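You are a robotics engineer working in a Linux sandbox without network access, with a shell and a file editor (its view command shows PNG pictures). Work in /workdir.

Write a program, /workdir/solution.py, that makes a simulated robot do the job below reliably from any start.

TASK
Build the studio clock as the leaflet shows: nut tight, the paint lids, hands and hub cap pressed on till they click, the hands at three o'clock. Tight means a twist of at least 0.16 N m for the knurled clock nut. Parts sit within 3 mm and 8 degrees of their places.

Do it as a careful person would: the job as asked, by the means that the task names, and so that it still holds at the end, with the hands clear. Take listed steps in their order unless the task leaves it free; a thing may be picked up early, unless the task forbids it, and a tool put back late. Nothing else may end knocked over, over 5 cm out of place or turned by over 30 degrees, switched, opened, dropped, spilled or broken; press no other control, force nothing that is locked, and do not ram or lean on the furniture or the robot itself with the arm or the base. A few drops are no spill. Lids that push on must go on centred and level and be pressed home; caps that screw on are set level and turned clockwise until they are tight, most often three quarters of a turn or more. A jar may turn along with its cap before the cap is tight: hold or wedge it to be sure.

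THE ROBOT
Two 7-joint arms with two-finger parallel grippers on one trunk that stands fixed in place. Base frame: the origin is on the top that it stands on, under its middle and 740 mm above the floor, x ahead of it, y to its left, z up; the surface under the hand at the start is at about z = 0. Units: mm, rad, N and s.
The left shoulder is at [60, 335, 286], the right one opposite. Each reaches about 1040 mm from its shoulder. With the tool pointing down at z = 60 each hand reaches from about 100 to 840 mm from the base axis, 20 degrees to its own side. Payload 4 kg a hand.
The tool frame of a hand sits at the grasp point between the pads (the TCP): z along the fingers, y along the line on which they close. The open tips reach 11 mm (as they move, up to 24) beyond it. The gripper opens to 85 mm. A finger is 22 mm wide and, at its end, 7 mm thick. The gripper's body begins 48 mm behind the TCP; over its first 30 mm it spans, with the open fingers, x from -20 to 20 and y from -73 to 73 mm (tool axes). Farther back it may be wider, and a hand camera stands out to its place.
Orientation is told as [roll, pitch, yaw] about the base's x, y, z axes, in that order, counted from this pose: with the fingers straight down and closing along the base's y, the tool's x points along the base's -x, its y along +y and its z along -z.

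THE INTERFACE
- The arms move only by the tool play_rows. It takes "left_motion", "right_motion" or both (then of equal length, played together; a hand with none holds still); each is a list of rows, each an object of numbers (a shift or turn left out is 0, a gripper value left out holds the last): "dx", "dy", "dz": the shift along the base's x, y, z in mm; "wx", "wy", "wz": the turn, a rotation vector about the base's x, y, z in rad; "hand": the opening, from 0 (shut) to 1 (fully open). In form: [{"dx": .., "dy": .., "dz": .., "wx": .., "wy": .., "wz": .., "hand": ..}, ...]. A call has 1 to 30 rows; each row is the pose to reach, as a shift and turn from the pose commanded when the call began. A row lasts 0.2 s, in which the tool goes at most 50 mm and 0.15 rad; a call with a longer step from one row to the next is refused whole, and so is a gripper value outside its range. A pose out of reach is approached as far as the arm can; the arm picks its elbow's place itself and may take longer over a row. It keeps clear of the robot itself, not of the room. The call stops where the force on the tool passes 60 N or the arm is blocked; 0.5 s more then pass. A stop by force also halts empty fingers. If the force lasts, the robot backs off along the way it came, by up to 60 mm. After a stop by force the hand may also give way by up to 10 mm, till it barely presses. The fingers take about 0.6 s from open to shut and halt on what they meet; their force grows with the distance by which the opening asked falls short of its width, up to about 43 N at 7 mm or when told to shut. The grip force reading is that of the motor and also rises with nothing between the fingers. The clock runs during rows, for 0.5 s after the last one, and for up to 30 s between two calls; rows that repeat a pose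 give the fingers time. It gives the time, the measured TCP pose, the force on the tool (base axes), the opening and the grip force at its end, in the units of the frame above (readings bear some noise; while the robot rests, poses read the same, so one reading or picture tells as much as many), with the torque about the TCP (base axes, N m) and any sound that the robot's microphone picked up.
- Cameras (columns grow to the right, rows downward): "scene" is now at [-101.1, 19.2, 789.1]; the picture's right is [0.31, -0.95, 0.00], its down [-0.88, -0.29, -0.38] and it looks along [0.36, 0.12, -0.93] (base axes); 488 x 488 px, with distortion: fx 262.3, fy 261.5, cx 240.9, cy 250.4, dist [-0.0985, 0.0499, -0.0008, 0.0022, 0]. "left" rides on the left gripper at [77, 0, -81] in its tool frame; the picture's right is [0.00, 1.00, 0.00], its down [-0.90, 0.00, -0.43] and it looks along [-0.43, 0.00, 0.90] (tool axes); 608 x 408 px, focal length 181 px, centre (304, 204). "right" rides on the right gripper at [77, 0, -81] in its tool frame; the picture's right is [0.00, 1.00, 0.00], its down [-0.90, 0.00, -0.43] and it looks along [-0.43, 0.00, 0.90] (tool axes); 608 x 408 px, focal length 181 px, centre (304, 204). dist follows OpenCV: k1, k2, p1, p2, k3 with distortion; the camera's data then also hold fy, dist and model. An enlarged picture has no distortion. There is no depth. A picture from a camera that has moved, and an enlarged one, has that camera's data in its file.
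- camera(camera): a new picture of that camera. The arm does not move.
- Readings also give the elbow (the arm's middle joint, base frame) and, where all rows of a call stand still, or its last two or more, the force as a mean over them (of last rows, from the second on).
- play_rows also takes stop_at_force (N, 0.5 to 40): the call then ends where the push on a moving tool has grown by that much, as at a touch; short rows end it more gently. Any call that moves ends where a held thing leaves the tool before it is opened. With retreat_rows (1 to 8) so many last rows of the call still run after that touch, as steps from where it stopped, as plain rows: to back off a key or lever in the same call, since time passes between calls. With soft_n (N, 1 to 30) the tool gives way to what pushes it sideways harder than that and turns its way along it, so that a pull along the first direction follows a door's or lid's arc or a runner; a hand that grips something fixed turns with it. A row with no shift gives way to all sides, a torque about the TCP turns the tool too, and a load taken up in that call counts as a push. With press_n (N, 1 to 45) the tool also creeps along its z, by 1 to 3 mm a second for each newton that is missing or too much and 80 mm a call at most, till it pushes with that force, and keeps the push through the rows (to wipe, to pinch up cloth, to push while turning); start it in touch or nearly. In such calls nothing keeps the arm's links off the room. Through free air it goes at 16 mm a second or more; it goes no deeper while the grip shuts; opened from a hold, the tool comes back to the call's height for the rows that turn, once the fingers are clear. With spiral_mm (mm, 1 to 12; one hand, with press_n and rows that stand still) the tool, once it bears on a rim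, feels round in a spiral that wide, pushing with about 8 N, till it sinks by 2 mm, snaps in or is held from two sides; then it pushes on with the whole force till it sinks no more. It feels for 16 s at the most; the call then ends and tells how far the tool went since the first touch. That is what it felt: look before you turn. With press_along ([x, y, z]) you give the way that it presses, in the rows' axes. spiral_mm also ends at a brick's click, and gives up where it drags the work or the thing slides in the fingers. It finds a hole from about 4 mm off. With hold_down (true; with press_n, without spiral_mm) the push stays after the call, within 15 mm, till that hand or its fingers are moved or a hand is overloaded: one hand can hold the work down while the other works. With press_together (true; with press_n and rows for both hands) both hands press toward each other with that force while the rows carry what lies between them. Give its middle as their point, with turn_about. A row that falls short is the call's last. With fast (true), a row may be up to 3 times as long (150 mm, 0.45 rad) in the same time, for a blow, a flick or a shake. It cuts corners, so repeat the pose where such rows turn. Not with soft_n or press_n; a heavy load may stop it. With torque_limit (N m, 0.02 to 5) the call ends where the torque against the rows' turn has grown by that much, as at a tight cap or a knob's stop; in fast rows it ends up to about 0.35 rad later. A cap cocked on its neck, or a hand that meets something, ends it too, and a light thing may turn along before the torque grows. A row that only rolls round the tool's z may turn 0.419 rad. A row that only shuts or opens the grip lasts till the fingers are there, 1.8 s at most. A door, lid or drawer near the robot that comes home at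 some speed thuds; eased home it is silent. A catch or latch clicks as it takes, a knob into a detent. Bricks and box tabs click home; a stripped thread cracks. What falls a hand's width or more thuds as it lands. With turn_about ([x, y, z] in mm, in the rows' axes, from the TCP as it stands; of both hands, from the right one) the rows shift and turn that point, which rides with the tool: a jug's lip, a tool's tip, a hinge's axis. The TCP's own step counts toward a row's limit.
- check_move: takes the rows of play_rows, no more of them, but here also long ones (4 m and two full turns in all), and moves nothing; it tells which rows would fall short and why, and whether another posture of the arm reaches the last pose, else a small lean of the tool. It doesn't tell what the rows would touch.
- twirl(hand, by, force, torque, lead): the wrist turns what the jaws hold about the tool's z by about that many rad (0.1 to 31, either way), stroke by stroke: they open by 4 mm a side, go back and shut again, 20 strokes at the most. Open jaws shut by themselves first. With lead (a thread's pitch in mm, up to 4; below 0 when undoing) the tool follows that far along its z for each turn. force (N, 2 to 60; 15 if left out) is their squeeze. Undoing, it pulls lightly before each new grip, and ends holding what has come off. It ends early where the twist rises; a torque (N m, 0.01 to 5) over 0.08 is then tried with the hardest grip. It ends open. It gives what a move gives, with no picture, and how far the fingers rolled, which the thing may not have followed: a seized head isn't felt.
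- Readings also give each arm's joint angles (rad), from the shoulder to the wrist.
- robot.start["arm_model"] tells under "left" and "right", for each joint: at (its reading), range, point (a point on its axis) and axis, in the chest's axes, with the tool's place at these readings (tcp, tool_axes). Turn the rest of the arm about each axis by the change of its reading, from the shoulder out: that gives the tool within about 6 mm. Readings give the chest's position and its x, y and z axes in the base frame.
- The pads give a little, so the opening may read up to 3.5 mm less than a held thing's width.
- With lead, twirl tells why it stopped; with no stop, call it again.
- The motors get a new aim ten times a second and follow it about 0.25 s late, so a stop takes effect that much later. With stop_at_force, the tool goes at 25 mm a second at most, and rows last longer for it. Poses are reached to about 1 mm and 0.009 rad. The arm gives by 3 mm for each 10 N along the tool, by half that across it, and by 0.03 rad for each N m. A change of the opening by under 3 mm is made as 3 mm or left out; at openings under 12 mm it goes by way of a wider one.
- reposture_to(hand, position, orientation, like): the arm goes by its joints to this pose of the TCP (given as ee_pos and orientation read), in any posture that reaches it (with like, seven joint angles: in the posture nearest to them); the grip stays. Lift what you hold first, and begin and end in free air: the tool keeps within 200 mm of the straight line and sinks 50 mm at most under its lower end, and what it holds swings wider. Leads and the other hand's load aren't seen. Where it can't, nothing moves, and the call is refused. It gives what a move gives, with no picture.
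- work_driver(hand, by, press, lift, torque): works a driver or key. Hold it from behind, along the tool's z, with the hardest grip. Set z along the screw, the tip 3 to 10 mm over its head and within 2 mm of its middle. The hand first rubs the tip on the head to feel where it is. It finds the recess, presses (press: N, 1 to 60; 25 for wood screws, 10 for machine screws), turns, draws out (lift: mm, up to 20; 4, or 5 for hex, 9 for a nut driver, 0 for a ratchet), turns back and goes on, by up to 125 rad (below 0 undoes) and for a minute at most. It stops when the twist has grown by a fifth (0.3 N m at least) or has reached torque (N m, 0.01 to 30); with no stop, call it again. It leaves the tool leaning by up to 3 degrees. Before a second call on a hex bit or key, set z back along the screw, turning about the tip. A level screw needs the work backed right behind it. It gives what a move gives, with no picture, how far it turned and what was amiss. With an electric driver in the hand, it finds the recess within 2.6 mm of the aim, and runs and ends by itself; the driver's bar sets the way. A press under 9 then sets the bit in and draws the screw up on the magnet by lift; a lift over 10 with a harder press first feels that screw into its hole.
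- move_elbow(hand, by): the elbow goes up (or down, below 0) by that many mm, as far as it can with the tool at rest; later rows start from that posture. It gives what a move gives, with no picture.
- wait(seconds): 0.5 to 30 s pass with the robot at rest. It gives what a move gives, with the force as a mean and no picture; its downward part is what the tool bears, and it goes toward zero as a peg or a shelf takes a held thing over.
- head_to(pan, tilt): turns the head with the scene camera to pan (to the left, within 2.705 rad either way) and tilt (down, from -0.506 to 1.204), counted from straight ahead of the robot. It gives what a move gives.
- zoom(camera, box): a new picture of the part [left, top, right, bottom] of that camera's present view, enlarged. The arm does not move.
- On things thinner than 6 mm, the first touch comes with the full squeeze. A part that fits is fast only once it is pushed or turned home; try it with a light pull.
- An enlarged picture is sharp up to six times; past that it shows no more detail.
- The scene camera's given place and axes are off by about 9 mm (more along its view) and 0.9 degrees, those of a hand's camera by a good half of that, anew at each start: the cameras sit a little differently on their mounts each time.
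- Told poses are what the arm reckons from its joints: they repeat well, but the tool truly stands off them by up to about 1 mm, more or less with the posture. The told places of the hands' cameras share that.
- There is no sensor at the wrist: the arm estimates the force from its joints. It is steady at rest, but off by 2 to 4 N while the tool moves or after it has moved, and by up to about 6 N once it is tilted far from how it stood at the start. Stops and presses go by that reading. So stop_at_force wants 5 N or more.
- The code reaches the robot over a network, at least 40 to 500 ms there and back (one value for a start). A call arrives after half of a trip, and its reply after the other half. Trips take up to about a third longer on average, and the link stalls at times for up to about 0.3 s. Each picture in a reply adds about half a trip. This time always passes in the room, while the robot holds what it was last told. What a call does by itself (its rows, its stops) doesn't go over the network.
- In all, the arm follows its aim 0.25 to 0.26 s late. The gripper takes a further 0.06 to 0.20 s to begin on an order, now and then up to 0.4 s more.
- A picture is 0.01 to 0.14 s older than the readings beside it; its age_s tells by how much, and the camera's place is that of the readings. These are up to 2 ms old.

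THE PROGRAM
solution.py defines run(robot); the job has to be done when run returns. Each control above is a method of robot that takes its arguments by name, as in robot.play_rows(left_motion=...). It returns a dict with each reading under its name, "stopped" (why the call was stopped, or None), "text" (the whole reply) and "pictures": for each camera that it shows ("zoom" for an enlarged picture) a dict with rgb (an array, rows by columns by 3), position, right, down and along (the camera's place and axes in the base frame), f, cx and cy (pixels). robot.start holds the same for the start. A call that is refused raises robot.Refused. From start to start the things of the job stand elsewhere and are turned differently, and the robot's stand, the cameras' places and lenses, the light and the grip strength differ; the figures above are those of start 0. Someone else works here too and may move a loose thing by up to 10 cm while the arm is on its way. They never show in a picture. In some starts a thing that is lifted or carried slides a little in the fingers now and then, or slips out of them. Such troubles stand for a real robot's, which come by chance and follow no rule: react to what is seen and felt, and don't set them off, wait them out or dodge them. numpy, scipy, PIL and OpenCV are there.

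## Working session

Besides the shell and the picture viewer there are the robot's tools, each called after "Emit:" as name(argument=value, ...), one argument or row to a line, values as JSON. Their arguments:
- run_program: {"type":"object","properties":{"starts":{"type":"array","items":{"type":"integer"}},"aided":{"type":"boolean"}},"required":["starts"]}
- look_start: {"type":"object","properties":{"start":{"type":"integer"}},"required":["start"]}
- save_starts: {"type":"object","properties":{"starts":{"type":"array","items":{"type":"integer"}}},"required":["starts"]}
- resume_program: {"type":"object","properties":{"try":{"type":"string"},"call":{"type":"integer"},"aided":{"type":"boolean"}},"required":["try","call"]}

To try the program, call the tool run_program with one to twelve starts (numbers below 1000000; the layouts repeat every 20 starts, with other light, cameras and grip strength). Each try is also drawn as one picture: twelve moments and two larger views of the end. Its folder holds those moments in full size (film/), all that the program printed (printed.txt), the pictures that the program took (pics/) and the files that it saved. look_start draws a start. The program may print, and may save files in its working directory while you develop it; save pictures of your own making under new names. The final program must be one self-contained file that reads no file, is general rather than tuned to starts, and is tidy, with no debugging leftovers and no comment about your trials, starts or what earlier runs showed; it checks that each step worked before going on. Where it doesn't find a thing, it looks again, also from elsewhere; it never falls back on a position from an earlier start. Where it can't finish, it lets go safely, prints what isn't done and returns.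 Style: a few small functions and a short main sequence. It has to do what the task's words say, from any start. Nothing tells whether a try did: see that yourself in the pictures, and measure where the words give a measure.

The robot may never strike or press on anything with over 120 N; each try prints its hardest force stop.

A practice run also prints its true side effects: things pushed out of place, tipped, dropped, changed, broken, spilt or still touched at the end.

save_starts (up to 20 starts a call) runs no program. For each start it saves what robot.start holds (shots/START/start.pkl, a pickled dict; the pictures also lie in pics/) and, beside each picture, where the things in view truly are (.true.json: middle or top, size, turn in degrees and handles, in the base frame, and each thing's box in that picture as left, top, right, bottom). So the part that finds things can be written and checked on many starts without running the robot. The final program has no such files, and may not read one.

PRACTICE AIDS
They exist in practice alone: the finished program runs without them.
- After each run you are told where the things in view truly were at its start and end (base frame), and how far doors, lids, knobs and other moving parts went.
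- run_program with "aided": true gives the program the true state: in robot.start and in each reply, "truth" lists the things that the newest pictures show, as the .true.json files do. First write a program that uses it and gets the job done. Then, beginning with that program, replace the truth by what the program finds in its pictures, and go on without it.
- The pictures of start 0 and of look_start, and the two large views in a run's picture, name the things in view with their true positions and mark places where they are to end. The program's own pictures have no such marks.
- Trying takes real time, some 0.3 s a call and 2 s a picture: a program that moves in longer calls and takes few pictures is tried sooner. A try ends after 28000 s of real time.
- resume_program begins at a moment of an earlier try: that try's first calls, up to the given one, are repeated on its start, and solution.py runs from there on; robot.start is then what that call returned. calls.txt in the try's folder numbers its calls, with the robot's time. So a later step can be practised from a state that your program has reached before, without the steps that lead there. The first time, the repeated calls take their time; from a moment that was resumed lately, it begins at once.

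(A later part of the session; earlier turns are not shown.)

```bash
cd /workdir && cat src/10_geometry.py src/15_parts.py src/17_colours.py src/18_kit.py
```

```text
"""Builds the studio clock. Units: mm, rad, N. Poses are 4 x 4 matrices in the base frame."""
import itertools
from dataclasses import dataclass
from functools import cached_property

import cv2
import numpy as np
from scipy.ndimage import binary_opening, distance_transform_edt, map_coordinates
from scipy.optimize import least_squares
from scipy.spatial.transform import Rotation

PI = np.pi


class Trouble(Exception):
    """A step did not work."""


# ---------------------------------------------------------------- poses

def pose(x=0.0, y=0.0, z=0.0, yaw=0.0, pitch=0.0, roll=0.0):
    (a, b, c), (p, q, r) = np.cos([yaw, pitch, roll]).tolist(), np.sin([yaw, pitch, roll]).tolist()
    return np.array([[a * b, a * q * r - p * c, a * q * c + p * r, x],
                     [p * b, p * q * r + a * c, p * q * c - a * r, y],
                     [-q, b * r, b * c, z], [0, 0, 0, 1]], float)


def nudge(step):
    """The pose that a shift and a rotation vector make."""
    frame = pose(*step[:3])
    frame[:3, :3] = Rotation.from_rotvec(step[3:6]).as_matrix()
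    return frame


def apply(frame, points):
    return np.asarray(points, float) @ frame[:3, :3].T + frame[:3, 3]


def xy(frame):
    return frame[:2, 3]


def heading(frame):
    return np.arctan2(frame[1, 0], frame[0, 0])


def lean(frame):
    return np.arccos(min(frame[2, 2], 1.0))


def wrap(angle):
    return (angle + PI) % (2 * PI) - PI


def length(vectors):
    return np.linalg.norm(vectors, axis=-1)


def direction(angle):
    return np.stack([np.cos(angle), np.sin(angle)], -1)


# ---------------------------------------------------------------- shapes

def circle(radius, z, centre=(0.0, 0.0), count=48):
    points = centre + radius * direction(np.arange(count) * 2 * PI / count)
    return np.c_[points, np.full(count, z)]


def turned(*profile):
    """A convex solid of revolution from (radius, z) pairs."""
    return np.vstack([circle(radius, z) for radius, z in profile])


def box(xs, ys, zs):
    return np.array([(x, y, z) for x in xs for y in ys for z in zs], float)


def rod(z, *profile):
    """A convex round rod along x from (radius, x) pairs."""
    return turned(*profile)[:, [2, 0, 1]] + [0, 0, z]


class Shape:
    """What shows of a thing: convex solids (later ones in front), rims (with the sign of their step in
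    brightness), the two ends of bores that one sees through, and solids that only hide."""

    def __init__(self, solids=(), rims=(), bores=(), hidden=()):
        self.solids, self.rims, self.bores, self.hidden = list(solids), list(rims), list(bores), list(hidden)
        self.points = np.vstack(self.solids + [rim for rim, _ in self.rims])
        self.size = max(length(self.points[:, :2]))


def clock_hand(hub, bore, reach):
    """A clock hand that points along x."""
    shank = rod(2.6, (2, -18.3), (2.6, -6), (2.8, reach - 9), (2, reach - 4.5), (0.2, reach))
    return Shape([shank, turned((hub, 0), (hub, 7.3), (hub - 0.5, 7.8))], [(circle(bore, 7.8), 0)])


def ring(outer, inner, height):
    return Shape([turned((outer, 0), (outer, height))], bores=[(circle(inner, 0), circle(inner, height))])


# The clock's frame: x toward three o'clock, y toward twelve, the origin under the shaft.
POCKET_SIDE = [(28.8, -28.8), (28.8, -13.05), (46.1, -13.05), (46.1, 13.05), (28.8, 13.05), (28.8, 28.8), (9.8, 28.8), (9.8, 40)]
POCKET = np.array([(x, y, 20) for x, y in POCKET_SIDE] + [(-x, y, 20) for x, y in POCKET_SIDE[::-1]])
PINS = [(36, 45), (-36, 45)]
WELLS = {hour: 80 * direction(PI / 2 - hour * PI / 6) for hour in range(1, 13)}
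SHAFT = [turned((4.9, 16), (4.9, 37), (3.9, 39)), turned((3.0, 39), (3.0, 47), (2.4, 48)),
         turned((1.7, 48), (1.7, 60), (0.8, 62))]

BACK = Shape([turned((100, 0), (100, 20))], [(POCKET, 1)])
MOVEMENT = Shape([box((-8.5, 8.5), (27, 38.5), (0, 15.2)), box((-27.6, 27.6), (-27.6, 27.6), (0, 15.6))] + SHAFT,
                 [(circle(3, 16, (0, 33.5)), -1)])
PALETTE = Shape(rims=[(circle(12.35, 8, well), 1) for well in WELLS.values()]
                + [(circle(3.1, 8, pin), 1) for pin in PINS] + [(circle(4.8, 8), 1)])
GASKET, WASHER = ring(12.6, 5.35, 2), ring(10.6, 5.35, 1.3)
NUT = Shape(rims=[(circle(10.2, 10), 0), (circle(5.2, 10), 1)])
LID = Shape([turned((11.3, 0), (11.7, 3), (11.8, 15.8), (11.2, 17))], [(circle(10.35, 17), 0)])
HOUR_HAND, MINUTE_HAND = clock_hand(7.8, 3.2, 48), clock_hand(6.8, 1.95, 65)
CAP = Shape([turned((6.2, 0), (6.4, 8.9), (3.5, 11.5))])
# ---------------------------------------------------------------- colours

# As they show once a picture is balanced so that the table has its colour.
TABLE = (150, 175, 150)
COLOURS = [("table", TABLE), ("table", (95, 113, 96)), ("wood", (177, 142, 92)), ("wood", (140, 108, 70)),
           ("slate", (93, 109, 113)), ("rubber", (168, 81, 64)), ("brass", (224, 187, 73)), ("brass", (150, 115, 35)),
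           ("yellow", (234, 220, 62)), ("orange", (219, 138, 59)), ("red", (196, 62, 54)), ("pink", (232, 124, 161)),
           ("purple", (143, 85, 155)), ("blue", (60, 108, 175)), ("teal", (52, 159, 152)), ("green", (147, 200, 74)),
           ("brown", (113, 80, 58)), ("black", (55, 56, 54)), ("grey", (132, 138, 135)), ("white", (232, 239, 223))]
GROUND = "table wood"


def among(colours):
    """For each of the known colours, whether it is one of these."""
    return np.array([name in colours.split() for name, _ in COLOURS])


def hue_and_tone(rgb):
    red, green, blue = np.moveaxis(np.log(np.asarray(rgb, np.float32) + 20), -1, 0)
    return np.stack([red - green, blue - green, 0.1 * (red + green + blue)], -1)


def colour_labels(rgb):
    """For each pixel, the number of the nearest of the known colours."""
    rgb = cv2.GaussianBlur(rgb, (0, 0), 0.8)
    red, blue, tone = np.moveaxis(hue_and_tone(rgb), -1, 0)
    greenish = (abs(red + blue + 0.26) < 0.13) & (abs(red - blue) < 0.22) & (tone > 1.35)
    table = np.median(rgb[greenish], 0) if greenish.mean() > 0.02 else TABLE
    known = hue_and_tone([colour for _, colour in COLOURS])
    return np.argmax(hue_and_tone(rgb * np.divide(TABLE, table)) @ known.T - np.sum(known ** 2, 1) / 2, -1)


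def dots(z, *spots):
    return np.array([(x, y, z) for x, y in spots], float)


def rings(z, *radii):
    return np.vstack([circle(radius, z, count=12) for radius in radii])


# Marks tell a thing by the colours at points of it; the first point is the one to search for.
def lid_marks(colour):
    return [(colour, rings(17, 0, 4, 7.5)), (GROUND, rings(8.5, 17, 19)), (GROUND, rings(8.5, 23, 27))]


def hand_marks(tip, reach):
    return [(tip, box((reach - 7, reach - 9, reach - 5), [0], [4])), ("black", box(range(-10, reach - 26, 4), [0], [5])),
            ("black grey", rings(7, 4.5)), (GROUND, box((-16, 15, 25, 35), (-7.5, 7.5), [2]))]


BACK_MARKS = [("slate", dots(20, (0, -70))), ("slate", rings(20, 70, 90)), (GROUND, rings(10, 120))]
MOVEMENT_MARKS = [("black", box((18, -18, -22, 22), (-20, -10, 10, 20), [16])), ("black grey slate", box((-6, 6), (30, 34), [15])),
                  (GROUND, dots(10, (-23, 37), (23, 37), (-18, 40), (18, 40))), (GROUND, rings(8, 50))]
PALETTE_MARKS = [("wood", dots(8, (-52, 0))), ("wood", rings(8, 30, 100)), ("wood", box((-115, -165), (-15, 0, 15), [8])),
                 ("table", dots(8, (-140, 12), (-195, 0), (-140, 92), (-150, -85), (122, 0), (0, 125), (0, -125)))]
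GASKET_MARKS = [("rubber red", rings(2, 8, 10.5)), ("wood brown black", rings(2, 1.5)), (GROUND + " brown", rings(0, 17))]
WASHER_MARKS = [("brass yellow", rings(1, 7.5, 8.5)), ("wood brown black", rings(1, 1.5)), (GROUND + " brown", rings(0, 15))]
NUT_MARKS = [("white grey", rings(10, 7.5, 8.5)), ("black brown slate wood", rings(10, 1.5)), (GROUND, rings(5, 19))]
CAP_MARKS = [("brass", dots(7, (0, 0))), ("brass yellow white", rings(7, 2, 4.5)), (GROUND, rings(5, 10.5, 12)), (GROUND, rings(5, 15, 18))]
# ---------------------------------------------------------------- the kit

def angles(count):
    return np.arange(count) * 2 * PI / count


@dataclass(eq=False)
class Part:
    name: str
    shape: Shape
    marks: list
    seat: np.ndarray            # its place in the clock's frame
    width: float = 0.0          # between the pads
    gape: float = 0.0           # the opening that lets it go
    tip: float = 0.0            # how high above its foot the finger tips end
    squeeze: float = 0.0        # the opening asked while it is held
    middle: tuple = (0, 0, 5)   # the point between the pads
    grips: tuple = tuple(angles(24))
    grounds: tuple = (0, 8)     # the heights at which it may lie, the likeliest first
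    yaws: int = 1               # how many turns to try when looking for it
    keyed: bool = False         # whether its turn matters


def lid(colour, hour):
    return Part(colour + " lid", LID, lid_marks(colour), pose(*WELLS[hour], 25), 23.3, 30, 9, middle=(0, 0, 13))


back = Part("back", BACK, BACK_MARKS, pose(), grounds=(0,), keyed=True)
movement = Part("movement", MOVEMENT, MOVEMENT_MARKS, pose(z=4), 55, 64, grips=(PI / 2, -PI / 2), yaws=24, keyed=True)
gasket = Part("gasket", GASKET, GASKET_MARKS, pose(z=20), 22.5, 36, -4.5, 22, (0, 0, 1), (0, PI), (16, 8, 0))
palette = Part("palette", PALETTE, PALETTE_MARKS, pose(z=21.5), 66, 73, -4.5, 0, (-69.3, 0, 5), (PI,), (30, 0), 36, True)
washer = Part("washer", WASHER, WASHER_MARKS, pose(z=29.7), 22.4, 32, -3.5, 18, (0, 0, 1), (0, PI), (16, 8, 0))
nut = Part("nut", NUT, NUT_MARKS, pose(z=31.3), 21.5, 29, 1.5, grounds=(8, 0))
lids = [lid(colour, hour) for colour, hour in zip(
    "pink red orange yellow green teal blue purple white grey black brown".split(), (3, 2, 1, 12, 7, 6, 5, 4, 11, 10, 9, 8))]
hour_hand = Part("hour hand", HOUR_HAND, hand_marks("red rubber", 48), pose(z=43.7), 16.3, 24, 1.7,
                 grips=(0, PI), grounds=(8, 0), yaws=72, keyed=True)
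minute_hand = Part("minute hand", MINUTE_HAND, hand_marks("blue", 65), pose(z=52.3, yaw=PI / 2), 14.3, 22, 1.7,
                   grips=(0, PI), grounds=(8, 0), yaws=72, keyed=True)
cap = Part("hub cap", CAP, CAP_MARKS, pose(z=60.5), 13.3, 21, 1.7)
STEPS = [movement, gasket, palette, washer, nut, *lids, hour_hand, minute_hand, cap]


def face(built):
    """What shows of the clock once these parts are on it."""
    if palette not in built:
        return BACK
    return Shape([apply(part.seat, turned((11.7, 5), (11.8, 15.8), (11.2, 17))) for part in lids if part in built],
                 [(circle(12.35, 29.5, xy(part.seat)), 1) for part in lids if part not in built]
                 + [(circle(3.1, 29.5, pin), 1) for pin in PINS])
```

```bash
cd /workdir && cat src/20_vision.py src/25_finding.py
```

```text
# ---------------------------------------------------------------- pictures

class View:
    """A picture with its camera; mount is the camera's true pose relative to the told one."""

    def __init__(self, picture, mount=np.eye(4)):
        self.rgb = np.asarray(picture["rgb"], np.float32)
        self.focal, self.middle = picture["f"], np.array([picture["cx"], picture["cy"]])
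        self.told = pose(*picture["position"])
        axes = np.array([picture["right"], picture["down"], picture["along"]]).T
        self.told[:3, :3] = Rotation.from_matrix(axes).as_matrix()
        self.camera = self.told @ mount
        self.blockers = []
        self.blurs = {}

    def project(self, points):
        local = (points - self.camera[:3, 3]) @ self.camera[:3, :3]
        return self.middle + self.focal * local[..., :2] / np.maximum(local[..., 2:], 1.0)

    def on_level(self, pixels, z):
        """Where the rays of these pixels meet a level plane."""
        flat = (np.asarray(pixels, float) - self.middle) / self.focal
        rays = np.concatenate([flat, np.ones_like(flat[..., :1])], -1) @ self.camera[:3, :3].T
        return self.camera[:3, 3] + rays * (z - self.camera[2, 3]) / np.minimum(rays[..., 2:], -0.05)

    def scale(self, point):
        """Pixels for a millimetre at that point."""
        return self.focal / max((point - self.camera[:3, 3]) @ self.camera[:3, 2], 1.0)

    def shows(self, pixels, margin=3):
        return np.all((pixels > margin) & (pixels < np.array(self.rgb.shape[1::-1]) - 1 - margin), -1)

    def sample(self, pixels, blur=1.0):
        if blur not in self.blurs:
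            self.blurs[blur] = cv2.GaussianBlur(self.rgb, (0, 0), blur)
        grid = np.clip(pixels, -9, 999).astype(np.float32)
        return cv2.remap(self.blurs[blur], grid, None, cv2.INTER_LINEAR, borderMode=cv2.BORDER_REPLICATE)

    @cached_property
    def labels(self):
        return colour_labels(self.rgb)

    def has(self, colours, points):
        """Which points have one of these colours; a half where they are out of sight."""
        pixels = self.project(points)
        columns, rows = np.moveaxis(np.clip(pixels + 0.5, 0, np.array(self.labels.shape[::-1]) - 1).astype(int), -1, 0)
        return np.where(self.shows(pixels, 0), among(colours)[self.labels[rows, columns]], 0.5)

    def hull(self, points):
        return cv2.convexHull(self.project(points).astype(np.float32), returnPoints=False)[:, 0]

    def contour(self, points):
        return cv2.convexHull(self.project(points).astype(np.float32))[:, 0]


def spread(view, frame, loop, spacing):
    """Points spaced evenly along a closed line in the picture, with its outward normals there."""
    loop = np.vstack([loop, loop[:1]])
    pixels = view.project(apply(frame, loop))
    steps = np.diff(pixels, axis=0)
    run = np.r_[0, np.cumsum(length(steps))]
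    at = np.linspace(0, run[-1], int(np.clip(run[-1] / spacing, 10, 90)), endpoint=False) + 1e-3
    points = np.stack([np.interp(at, run, column) for column in loop.T], 1)
    along = steps[np.clip(np.searchsorted(run, at) - 1, 0, len(steps) - 1)]
    sense = np.sign(np.sum(pixels[:-1, 0] * pixels[1:, 1] - pixels[1:, 0] * pixels[:-1, 1]))
    return points, sense * along[:, ::-1] * [1, -1] / np.maximum(length(along)[:, None], 1e-9)


def inside(pixels, hull, margin):
    """Which pixels lie within a hull that is widened by the margin."""
    result = np.all((pixels > hull.min(0) - margin) & (pixels < hull.max(0) + margin), 1)
    result[result] = [cv2.pointPolygonTest(hull, tuple(pixel), True) > -margin for pixel in pixels[result]]
    return result


def outline(view, shape, frame):
    """The edges of a shape that should be in sight: own points, normals in the picture, signs of the step."""
    solids = [apply(frame, solid) for solid in shape.solids]
    hulls = [view.contour(solid) for solid in solids]
    lines = [(solid[view.hull(solids[i])], 0, hulls[i + 1:], None) for i, solid in enumerate(shape.solids)]
    lines += [(rim, sign, [], None) for rim, sign in shape.rims]
    lines += [(ends[i], 0, [], view.contour(apply(frame, ends[1 - i]))) for ends in shape.bores for i in (0, 1)]
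    blockers = [view.contour(solid) for solid in view.blockers + [apply(frame, solid) for solid in shape.hidden]]
    found = []
    for loop, sign, covers, window in lines:
        points, normals = spread(view, frame, loop, 6.0)
        pixels = view.project(apply(frame, points))
        seen = view.shows(pixels, 6) & (window is None or inside(pixels, window, 0.3))
        for hull in covers + blockers:
            seen &= ~inside(pixels, hull, 3)
        found.append((points[seen], normals[seen], np.full(seen.sum(), sign)))
    return [np.concatenate(column) for column in zip(*found)]


def contrast(inner, outer, signs):
    """Strength of a colour step, relative to the brightness; none where its sign is wrong."""
    step = outer - inner
    strength = length(step) / (length(outer + inner) / 2 + 90)
    return np.where(signs * step.sum(-1) < 0, 0.0, strength)


def search(view, shape, frame, reach, turn=0.0):
    """The level shift and turn, within reach, that lays the outline best on the picture's edges."""
    scale = view.scale(frame[:3, 3])
    size = shape.size
    step = max(reach / 8, 1.5 / scale)
    while True:
        blur = round(max(1.0, 0.6 * step * scale), 1)
        ticks = np.arange(-np.ceil(reach / step), np.ceil(reach / step) + 1) * step
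        shifts = box(ticks, ticks, [0])
        turns = np.ceil(turn * size / step / 1.5)
        best = (-1.0, frame)
        for angle in np.linspace(-turn, turn, 2 * int(turns) + 1):
            trial = frame @ pose(yaw=angle)
            points, normals, signs = outline(view, shape, trial)
            if len(points) < 8:
                continue
            pixels = view.project(apply(trial, points) + shifts[:, None])
            steps = contrast(view.sample(pixels - blur * normals, blur), view.sample(pixels + blur * normals, blur), signs)
            scores = np.mean(steps / (steps + 0.08), 1)
            if scores.max() > best[0]:
                best = (scores.max(), pose(*shifts[scores.argmax()]) @ trial)
        frame = best[1]
        if step * scale < 2.5:
            return frame
        reach, turn, step = 1.5 * step, min(turn, 2 * step / size), step / 2.5


def edges(view, shape, frame, reach):
    """For each point of the outline, the strongest edge within reach (pixels) along its normal."""
    points, normals, signs = outline(view, shape, frame)
    if len(points) < 8:
        return points, normals, normals, np.zeros(len(points), bool)
    pixels = view.project(apply(frame, points))
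    offsets = np.arange(-reach - 1.5, reach + 1.6, 0.5)
    colours = view.sample(pixels[:, None] + normals[:, None] * offsets[:, None])
    steps = length(colours[:, 4:] - colours[:, :-4]) * (contrast(colours[:, :-4], colours[:, 4:], signs[:, None]) > 0)
    rows, peak = np.arange(len(points)), np.clip(steps.argmax(1), 1, steps.shape[1] - 2)
    before, top, after = (steps[rows, peak + k] for k in (-1, 0, 1))
    fine = offsets[peak + 2] + 0.25 * (before - after) / np.minimum(before - 2 * top + after, -1e-6)
    return points, normals, pixels + normals * fine[:, None], (top >= np.maximum(before, after)) & (top > 7)


def adjust(views, shape, place, slack, reaches=(5, 3, 2.5)):
    """Fits numbers, each known to within its slack, to the edges; place turns them into the shape's pose.

    Gives the numbers and the share of the outline that lies on edges."""
    def misses(numbers):
        frame = place(numbers * slack)
        return np.concatenate([np.sum((view.project(apply(frame, points[found])) - pixels[found]) * normals[found], 1)
                               for view, (points, normals, pixels, found) in zip(views, matches)])

    def costs(numbers):
        miss = misses(numbers)
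        return np.r_[np.sign(miss) * np.sqrt(np.log1p((3 * miss / reach) ** 2)) / 2, numbers]

    numbers = np.zeros(len(slack))
    for reach in reaches:
        frame = place(numbers * slack)
        matches = [edges(view, shape, frame, reach) for view in views]
        numbers = least_squares(costs, numbers, x_scale="jac", max_nfev=15).x
    return numbers * slack, np.sum(np.abs(misses(numbers)) < 1.3) / max(sum(len(m[0]) for m in matches), 25)


def locate(view, shape, guess, reach, turn=0.0, rise=0.0, tip=0.0):
    """The pose of a shape near a guess, and the share of its outline that the picture confirms."""
    frame = search(view, shape, guess, reach, turn)
    slack = np.array([3, 3, rise, tip, tip, min(turn, 0.1)])
    numbers, share = adjust([view], shape, lambda numbers: frame @ nudge(numbers), slack)
    return frame @ nudge(numbers), share


def calibrate(views, shape, frames):
    """The camera's mount with which all views show the shape in one place, that place, and the share confirmed."""
    def place(numbers):
        for view in views:
            view.camera = view.told @ mount @ nudge(numbers[:6])
        return middle @ pose(numbers[6], numbers[7], 0, numbers[8])

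    def costs(numbers):
        points = apply(place(numbers * slack), shape.points)
        return np.concatenate([(view.project(points) - pixels).ravel() / 10 for view, pixels in zip(views, seen)] + [numbers])

    seen = [view.project(apply(frame, shape.points)) for view, frame in zip(views, frames)]
    mount, middle = np.linalg.inv(views[0].told) @ views[0].camera, pose(*xy(frames[0]), 0, heading(frames[0]))
    slack = np.array([6, 6, 6, 0.012, 0.012, 0.012, 20, 20, 0.1])
    numbers = least_squares(costs, np.zeros(9)).x * slack
    mount, middle = mount @ nudge(numbers[:6]), place(numbers)
    numbers, share = adjust(views, shape, place, slack / 2)
    return mount @ nudge(numbers[:6]), place(numbers), share


def spot(view, marks, ground, yaws):
    """Level poses at which a thing's marks fit the picture, each with its score, the best first."""
    colours, points = marks[0]
    size = max(length(points[:, :2]).max() for _, points in marks)
    stride = int(np.clip(size * view.focal / view.camera[2, 3] / 16, 1, 12))
    pixels = np.argwhere(among(colours)[view.labels[::stride, ::stride]])[:, ::-1] * stride
    anchors = view.on_level(pixels, ground + points[0, 2])
    anchors = anchors[length(anchors - view.camera[:3, 3]) < 1400]
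    trials = []
    for yaw in yaws:
        turn = pose(yaw=yaw)
        places = anchors - apply(turn, points[0])
        scores = np.ones(len(places))
        for names, marked in marks:
            scores = scores * view.has(names, places[:, None] + apply(turn, marked)).mean(1)
            places, scores = places[scores > 0.15], scores[scores > 0.15]
        trials.append(np.c_[places, np.full(len(places), yaw), scores])
    trials, found = np.vstack(trials), []
    while len(trials) and len(found) < 3:
        best = trials[trials[:, 4].argmax()]
        near = length(trials[:, :2] - best[:2]) < size
        alike = trials[near & (trials[:, 4] > 0.9 * best[4]) & (trials[:, 3] == best[3])]
        found.append((best[4], pose(*alike.mean(0)[:4])))
        trials = trials[~near]
    return found


# ---------------------------------------------------------------- finding things

@dataclass
class Sighting:
    score: float
    frame: np.ndarray
    view: View


def sightings(view, part, ground):
    """Where a picture may show the part, judged by its colours and its outline."""
    found = []
    for score, frame in spot(view, part.marks, ground, angles(part.yaws)):
        turn = PI if part in (back, movement) else 0.2 * part.keyed
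        frame, share = locate(view, part.shape, frame, 3 + part.shape.size / 8, turn, rise=4)
        found.append(Sighting(score * (1 + share) / 2, frame, view))
    return found


def likeliest(found, near):
    """The best of some sightings; those near the given pose count for more."""
    return max(found, key=lambda seen: seen.score - length(xy(seen.frame) - xy(near)) / 3000, default=None)


def at_level(view, frame, z):
    """The level pose at this height that looks the same from the camera."""
    return pose(*view.on_level(view.project(frame[:3, 3]), z), heading(frame))


def crossing(views, frames):
    """The point nearest to the lines of sight to these poses."""
    rays = [frame[:3, 3] - view.camera[:3, 3] for view, frame in zip(views, frames)]
    across = [np.eye(3) - np.outer(ray, ray) / (ray @ ray) for ray in rays]
    return np.linalg.solve(sum(across), sum(matrix @ frame[:3, 3] for matrix, frame in zip(across, frames)))


class Table:
    """Where the top was seen to be bare, and where the leaflets and the wall stand."""
    CELL = 8.0
    GRID = np.stack(np.meshgrid(np.arange(-160, 960, CELL), np.arange(-1200, 1600, CELL), [0.0], indexing="ij"), -1)[:, :, 0]

    def __init__(self, views, low):
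        seen = np.any([view.has("table", self.GRID) == 1 for view in views], 0)
        self.bare = cv2.medianBlur(seen.astype(np.uint8), 3) > 0
        self.wall = np.percentile(self.GRID[self.bare][:, 0], 99.5)
        tall = ~self.bare & (self.GRID[..., 0] > LANE + 70)
        for frame in low:
            tall &= length(self.GRID[..., :2] - xy(frame)) > 125
        self.from_tall = distance_transform_edt(~binary_opening(tall, np.ones((7, 18)))) * self.CELL

    def read(self, chart, points):
        cells = (points[..., :2] - self.GRID[0, 0, :2]) / self.CELL
        return map_coordinates(chart, np.moveaxis(cells, -1, 0), order=1, mode="nearest")

    def room(self, points, taken, spared=()):
        """How far the points are from all that lies on the top; taken and spared are (spot, radius) pairs."""
        bare = self.bare.copy()
        for discs, value in ((spared, True), (taken, False)):
            for middle, radius in discs:
                bare[length(self.GRID[..., :2] - middle) < radius] = value
        return self.read(distance_transform_edt(bare) * self.CELL, points)

    def clearance(self, points):
        """How far points in the air are from the wall and from the leaflets, which lean back."""
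        return np.minimum(self.read(self.from_tall, points - 0.55 * points[:, 2:] * [1, 0, 0]), self.wall - points[:, 0])
```

```bash
cd /workdir && cat src/30_arm.py src/40_bench.py
```

```text
# ---------------------------------------------------------------- arms

DOWN = np.diag([-1.0, 1.0, -1.0, 1.0])
LENS = np.array([77.0, 0.0, -81.0])
LENS_AXES = np.array([[0, 1, 0], [-0.903, 0, -0.43], [-0.43, 0, 0.903]])
ROW_KEYS = ("dx", "dy", "dz", "wx", "wy", "wz")
CARRY = 90.0    # height of the finger tips on the way
LANE = 330.0    # long ways keep this near to the robot, off the leaflet
BODY = np.vstack([box((-20, 20), (-73, 0, 73), [-48]), box((-45, 60, 100), (-30, 30), (-70, -110)), box([0], (-50, 50), [-300])])
POSTS = [(np.array(middle, float), radius) for middle, radius in (((0, 0), 48), ((-70, 0), 45), ((60, 335), 55), ((60, -335), 55))]


def stance_at(spot, z, yaw, tilt=0.0):
    """A stance: where the shut finger tips end, a yaw that counts whole turns, and a tilt about the closing line."""
    return np.array([spot[0], spot[1], z, yaw, tilt], float)


def tool(stance):
    """The tool's pose in a stance."""
    x, y, z, yaw, tilt = stance
    return pose(x, y, z + 11 * abs(np.sin(tilt)), yaw, tilt) @ DOWN @ pose(z=-24)


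def stance_of(frame, yaw_near):
    """The stance for a pose of the tool."""
    yaw = np.arctan2(-frame[0, 1], frame[1, 1])
    tilt = np.arctan2(frame[2, 0], -frame[2, 2])
    end = apply(frame, (0, 0, 24))
    return stance_at(end, end[2] - 11 * abs(np.sin(tilt)), yaw_near + wrap(yaw - yaw_near), tilt)


def raised(stance, by):
    return stance + np.array([0, 0, by, 0, 0])


def at_height(stance, z):
    return raised(stance, z - stance[2])


def finger(opening, side):
    """One finger's hull in the tool frame."""
    end, pad = np.interp(opening, [0, 25, 35, 56, 73, 85], [24, 23.7, 22.8, 19.7, 15.5, 11]), opening / 2
    section = [(11, 0, end), (11, 7.5, end), (13, 14, end - 8), (18, 36, end - 62), (11, 0, end - 38)]
    return np.array([(sign * x, side * (pad + y), z) for x, y, z in section for sign in (1, -1)])


def outside(value, low, high):
    return np.maximum(0, np.maximum(low - value, value - high))


class Arm:
    def __init__(self, robot, side):
        self.robot, self.side = robot, side
        self.sign = 1 if side == "left" else -1
        self.shoulder = np.array([60.0, 335.0 * self.sign])
        self.mount, self.calibrated, self.parked = np.eye(4), False, False
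        self.read(robot.start)
        self.rejoin(2 * PI * self.sign * (self.joints[6] < 0))

    def read(self, reply):
        def value(name):
            return np.array(reply[f"{self.side}_{name}"])
        self.now = pose(*value("ee_pos"), *value("orientation")[::-1]) @ DOWN
        self.opening, self.joints, self.twist = float(value("opening")), value("joint angles"), value("torque")[2]
        self.reply = reply
        return reply

    def rejoin(self, yaw_near):
        """Takes the measured pose for the commanded one."""
        self.stance, self.aim = stance_of(self.now, yaw_near), self.now.copy()

    def height(self):
        return stance_of(self.now, 0.0)[2]

    def bearing(self, spot):
        return np.arctan2(*(spot[:2] - self.shoulder)[::-1])

    def within(self, spot, near, far):
        """The nearest spot whose distance from the shoulder lies between near and far."""
        return self.shoulder + np.clip(length(spot[:2] - self.shoulder), near, far) * direction(self.bearing(spot))

    def yaw(self, spot, roll):
        """The yaw at which the wrist is rolled this far from its stop; it is at ease from 0.4 to 5.2."""
        return self.bearing(spot) + self.sign * roll

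    def stance_for(self, frame):
        return stance_of(frame, self.yaw(frame[:3, 3], 2.8))

    def strain(self, stance):
        """How awkward a stance is: near 0 at ease, over 5 out of reach or in touch with the robot's own posts."""
        frame = tool(stance)
        wrist, body = apply(frame, (0, 0, -307)), apply(frame, BODY)
        roll = self.sign * (stance[3] - self.bearing(wrist))
        gap = min(length(body[:, :2] - middle).min() - radius for middle, radius in POSTS)
        return (outside(length(wrist[:2] - self.shoulder), 243, 700) / 4 + 5 * outside(roll, 0.4, 5.2)
                + 0.05 * abs(roll - 2.8) + max(0, 25 - gap) / 8)

    # Moving

    def play(self, rows, **options):
        return self.read(self.robot.play_rows(**{self.side + "_motion": rows}, **options))

    def row(self, stance):
        goal = tool(stance)
        turn = Rotation.from_matrix(goal[:3, :3] @ self.aim[:3, :3].T).as_rotvec()
        return dict(zip(ROW_KEYS, map(float, np.r_[goal[:3, 3] - self.aim[:3, 3], turn])))

    def line(self, stances, step, angle):
        """Stances at most a step and an angle apart that lead through the given ones."""
        way, last = [], self.stance
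        for goal in stances:
            change = goal - last
            count = int(np.ceil(max(length(change[:3]) / step, length(change[3:]) / angle, 1e-9)))
            way += [last + change * k / count for k in range(1, count + 1)]
            last = goal
        return way

    def reaches(self, *stances):
        rows = [self.row(stance) for stance in self.line(stances, 400, 1.2)]
        return "every row is in reach" in self.robot.check_move(**{self.side + "_motion": rows[:30]})["text"]

    def move(self, *stances, opening=None, step=40.0, angle=0.125, dwell=0, **options):
        """Goes through the stances in straight lines; tells why it did not arrive, if it didn't."""
        way = self.line(stances, step, angle)
        way += way[-1:] * dwell
        for first in range(0, len(way), 22):
            leg = way[first:first + 22]
            rows = [self.row(stance) for stance in leg]
            if opening is not None:
                rows[0]["hand"] = opening / 85
            stopped = self.play(rows, **options)["stopped"]
            miss = self.now[:3, 3] - tool(leg[-1])[:3, 3]
            slew = abs(wrap(stance_of(self.now, 0.0)[3] - leg[-1][3]))
            if stopped or length(miss) > (2 if first + 22 >= len(way) else 8) or slew > 0.05:
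                self.rejoin(min(leg, key=lambda stance: np.abs((tool(stance) - self.now) * [99, 99, 99, 1]).sum())[3])
                return stopped or "fell short"
            self.stance, self.aim = leg[-1], pose(*miss / 4) @ tool(leg[-1])
        return None

    def go(self, *stances, **options):
        """Moves through free air."""
        why = self.move(*stances, **options)
        if why == "fell short" and length(self.stance[:3] - stances[-1][:3]) < 25:
            why = self.move(stances[-1], **options)
        if why:
            raise Trouble(f"the {self.side} arm was stopped: {why}")

    def route(self, start, goal):
        """A way through the air that keeps off the leaflet and leads round the robot's own posts."""
        start, goal = (at_height(stance, max(stance[2], CARRY)) for stance in (start, goal))
        if length(goal[:2] - start[:2]) < 130 and abs(goal[3] - start[3]) < 0.4:
            return [start, goal]
        way = np.linspace(start, goal, 7)
        way[:, 0] = np.minimum(way[:, 0], LANE)
        for middle, radius in POSTS:
            radius += 200 if all(middle == self.shoulder) else 140
            depth = np.sqrt(np.maximum(radius ** 2 - (way[:, 1] - middle[1]) ** 2, 0))
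            way[:, 0] = np.where(depth > 0, np.maximum(way[:, 0], middle[0] + depth), way[:, 0])
        return [start, *way, goal]

    def travel(self, goal, **options):
        self.go(*self.route(self.stance, goal), goal, dwell=2, **options)

    def swing(self, spot, z, yaw):
        """Goes by the joints, high up, into the natural posture."""
        if self.stance[2] < 140:
            front = self.shoulder + (320, 0)
            self.travel(stance_at(front, 150, np.clip(self.stance[3], *sorted(self.yaw(front, roll) for roll in (1, 4.6)))))
        bearing = self.bearing(spot)
        like = [-self.sign * bearing, 0.3, 0.0, 1.6, 0.0, 1.3, PI - self.sign * (yaw - bearing)]
        self.read(self.robot.reposture_to(hand=self.side, position=tool(stance_at(spot, z, yaw))[:3, 3].tolist(),
                                          orientation=[0.0, 0.0, float(wrap(yaw))], like=[*map(float, like)]))
        self.rejoin(yaw)
        self.parked = False

    def park(self):
        if not self.parked:
            self.swing(self.shoulder + 420 * direction(1.2 * self.sign), 200, 2.7 * self.sign)
            self.parked = True

    def limber(self):
        """Comes down to the work, with the elbow up."""
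        if self.stance[2] > 140 or self.joints[1] < 0.15 or abs(self.joints[2]) > 1.4:
            self.swing(self.shoulder + (320, 0), 150, 2.7 * self.sign)
            self.go(at_height(self.stance, CARRY + 20))

    def roll_to(self, yaw, **options):
        """Turns the upright tool about its own axis."""
        return self.move(stance_at(self.stance, self.stance[2], yaw), **{"angle": 0.39, **options})

    def lower(self, stance, force=9):
        """Lowers the tool until it is there or bears on something; gives the height that is left."""
        self.move(stance, step=4, dwell=2, stop_at_force=force)
        return self.height() - stance[2]

    def press(self, force, rows=8, **options):
        """Pushes straight down, giving way to the sides; tells whether something snapped in."""
        reply = self.play([{}] * rows, press_n=force, press_along=[0, 0, -1], **(options or {"soft_n": 2}))
        self.rejoin(self.stance[3])
        return "snap" in reply["text"].partition("heard")[2][:60]

    def grip(self, opening):
        self.play([{"hand": opening / 85}])

    def look(self, point=None, radius=None):
        """A picture of the hand's camera, enlarged to a ball about a point."""
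        zoom = 1.0
        if point is not None:
            ray = apply(np.linalg.inv(self.mount), LENS_AXES @ (apply(np.linalg.inv(self.now), point) - LENS))
            zoom = np.clip(204 * ray[2] / (180.6 * radius), 1, 6)
        if zoom < 1.1:
            picture = self.robot.camera(camera=self.side)["pictures"][self.side]
        else:
            whole = np.array([304.0, 204.0])
            middle = np.clip(whole + 180.6 * ray[:2] / ray[2], whole / zoom, 2 * whole - whole / zoom)
            corners = np.r_[middle - whole / zoom, middle + whole / zoom]
            picture = self.robot.zoom(camera=self.side, box=corners.tolist())["pictures"]["zoom"]
        view = View(picture, self.mount)
        view.blockers = [apply(self.now, finger(self.opening, side)) for side in (1, -1)]
        return view


# ---------------------------------------------------------------- what the robot knows of the bench

class Bench:
    def __init__(self, robot):
        self.robot = robot
        self.arms = [Arm(robot, "left"), Arm(robot, "right")]
        self.clock = None           # the clock's frame
        self.shaft = np.zeros(2)    # the shaft's place in that frame
        self.built = []             # the parts that are on the clock
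        self.seen = {}              # the newest sighting of each loose part
        self.mistaken = []          # (part, spot) pairs that a close look did not bear out
        self.table = None

    def use(self, arm):
        """Clears the way for one arm."""
        for other in self.arms:
            if other is not arm:
                other.park()
        return arm

    def overlook(self, y):
        """Holds a hand's camera high above the table at this y."""
        arm = self.use(self.arms[0 if y > 100 else 1])
        arm.swing(arm.within(np.array([LANE, y]), 390, 620), 300, arm.sign * PI / 2)
        return arm

    def wide_views(self):
        yield from map(View, self.robot.start["pictures"].values())
        for y in (250, 650, -150):
            yield self.overlook(y).look()

    def find_back(self):
        for view in self.wide_views():
            for score, frame in spot(view, back.marks, 0, [0]):
                if score > 0.75:
                    self.clock = frame
                    return
        raise Trouble("the clock's back is nowhere to be seen")

    def calibrate(self, arm, part):
        """Finds how the hand's camera sits, from views of one thing with the wrist rolled in steps."""
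        guess = self.clock if part is back else self.seen[part].frame
        self.use(arm).limber()
        for _ in range(4):
            middle, views, frames = arm.within(xy(guess), 250, 690), [], []
            for roll in np.linspace(0.6, 5.0, 5):
                stance = stance_at(middle, 75, arm.yaw(middle, roll))
                arm.go(stance, angle=0.39, dwell=2) if views else arm.travel(stance, opening=85)
                views.append(arm.look(guess[:3, 3], part.shape.size / 2 + 45))
                frame = self.glimpse(views[-1], part, guess, [frame[2, 3] for frame in frames[-1:]] or (0, -9, 9, -18, 18))
                if frame is None:
                    break
                frames.append(frame)
            else:
                mount, guess, share = calibrate(views, part.shape, frames)
                if share > 0.55:
                    arm.mount, arm.calibrated = mount, True
                    self.clock = guess if part is back else self.clock
                    return
            found = [Sighting(score, frame, None) for score, frame in spot(arm.look(), part.marks, 0, [0])]
            guess = likeliest(found, guess).frame if found else guess
        raise Trouble(f"the {arm.side} camera could not be calibrated")

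    @staticmethod
    def glimpse(view, part, guess, heights):
        """The pose of a thing near a guess, by a camera that is not yet calibrated."""
        for height in heights:
            found = likeliest(sightings(view, part, height), guess)
            if found and found.score > 0.4 and length(xy(found.frame) - xy(guess)) < 45:
                frame, share = locate(view, part.shape, found.frame, 2, 0.02 * part.keyed, rise=6, tip=0.01)
                if share > 0.55:
                    return frame
        return None

    def survey(self):
        """Looks over the table from above and notes where each loose part lies."""
        loose = [part for part in STEPS if part not in self.built]
        views, found = [], []
        for y in xy(self.clock)[1] + np.array([260, -100, -460]):
            arm = self.overlook(y)
            wide = arm.look()
            tiles = [arm.look(np.array([x, y + side, 0]), 170) for x in (160, 470) for side in (-110, 110)]
            views += [wide, *tiles]
            for part in loose:
                for view in [wide] if part is palette else tiles:
                    found += [(part, seen) for seen in sightings(view, part, part.grounds[0])]
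        self.seen = {}
        for part, seen in sorted(found, key=lambda pair: length(xy(pair[1].frame) - xy(self.clock)) / 3000 - pair[1].score):
            barred = [xy(other.frame) for other in self.seen.values()] + [at for what, at in self.mistaken if what is part]
            if part not in self.seen and seen.score > 0.2 and all(length(xy(seen.frame) - at) > 14 for at in barred):
                self.seen[part] = seen
        self.align_rings()
        self.table = Table(views, [self.clock] + [self.seen[part].frame for part in [palette] if part in self.seen])

    def align_rings(self):
        """Gives the gasket and the washer the heading of the rail that they lie on."""
        if gasket in self.seen and washer in self.seen:
            self.rail = np.arctan2(*(xy(self.seen[washer].frame) - xy(self.seen[gasket].frame))[::-1])
        for part in (gasket, washer):
            if part in self.seen:
                self.seen[part].frame = pose(*self.seen[part].frame[:3, 3], self.rail)

    def room(self, points, spared=()):
        """How far these points are from all that lies on the table."""
        taken = [(xy(seen.frame), min(part.shape.size, 40)) for part, seen in self.seen.items()]
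        if palette in self.built:
            taken += [(xy(self.clock @ pose(x)), radius) for x, radius in ((0, 112), (-105, 85))]
        return self.table.room(points, taken, spared)

    def sight_clock(self, arm, hiding=()):
        """Measures the clock's pose, and follows it if it was moved."""
        shape = face(self.built)
        view = arm.look(self.clock[:3, 3] + (0, 0, 25), 85)
        view.blockers += hiding
        frame, share = locate(view, shape, self.clock, 5, 0.06, rise=1.5, tip=0.005)
        if share < 0.5:
            view = arm.look()
            view.blockers += hiding
            whole = palette if palette in self.built else back
            guesses = [frame for _, frame in spot(view, whole.marks, whole.seat[2, 3], [heading(self.clock)])]
            fits = [locate(view, shape, pose(*xy(guess), 0, heading(self.clock)), 24, 0.24, rise=1.5) for guess in guesses]
            frame, share = max(fits, key=lambda fit: fit[1], default=(None, 0))
            if share < 0.4:
                raise Trouble("the clock is not where it was")
        self.clock = pose(*frame[:3, 3], heading(frame))

    def sight_shaft(self, arm):
        """Measures where the shaft stands, for the movement has play in its pocket."""
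        middle = xy(self.clock)
        arm = min(self.arms, key=lambda other: outside(length(middle - other.shoulder), 240, 705) + (other is not arm))
        self.use(arm).limber()
        yaw = np.clip(arm.stance[3], *sorted(arm.yaw(middle, roll) for roll in (0.6, 5)))
        arm.travel(stance_at(arm.within(middle, 240, 705), 80, yaw), opening=45)
        self.sight_clock(arm)
        guess = self.clock @ pose(*self.shaft, 4)
        frame, share = locate(arm.look(guess[:3, 3] + (0, 0, 50), 15), Shape(SHAFT[1:]), guess, 2.5)
        if share > 0.4:
            self.shaft = xy(np.linalg.inv(self.clock) @ frame)

    def seat(self, part):
        """Where a part belongs."""
        on_shaft = part is not movement and part not in lids
        return self.clock @ pose(*self.shaft * on_shaft * (0.5 if part is palette else 1)) @ part.seat
```

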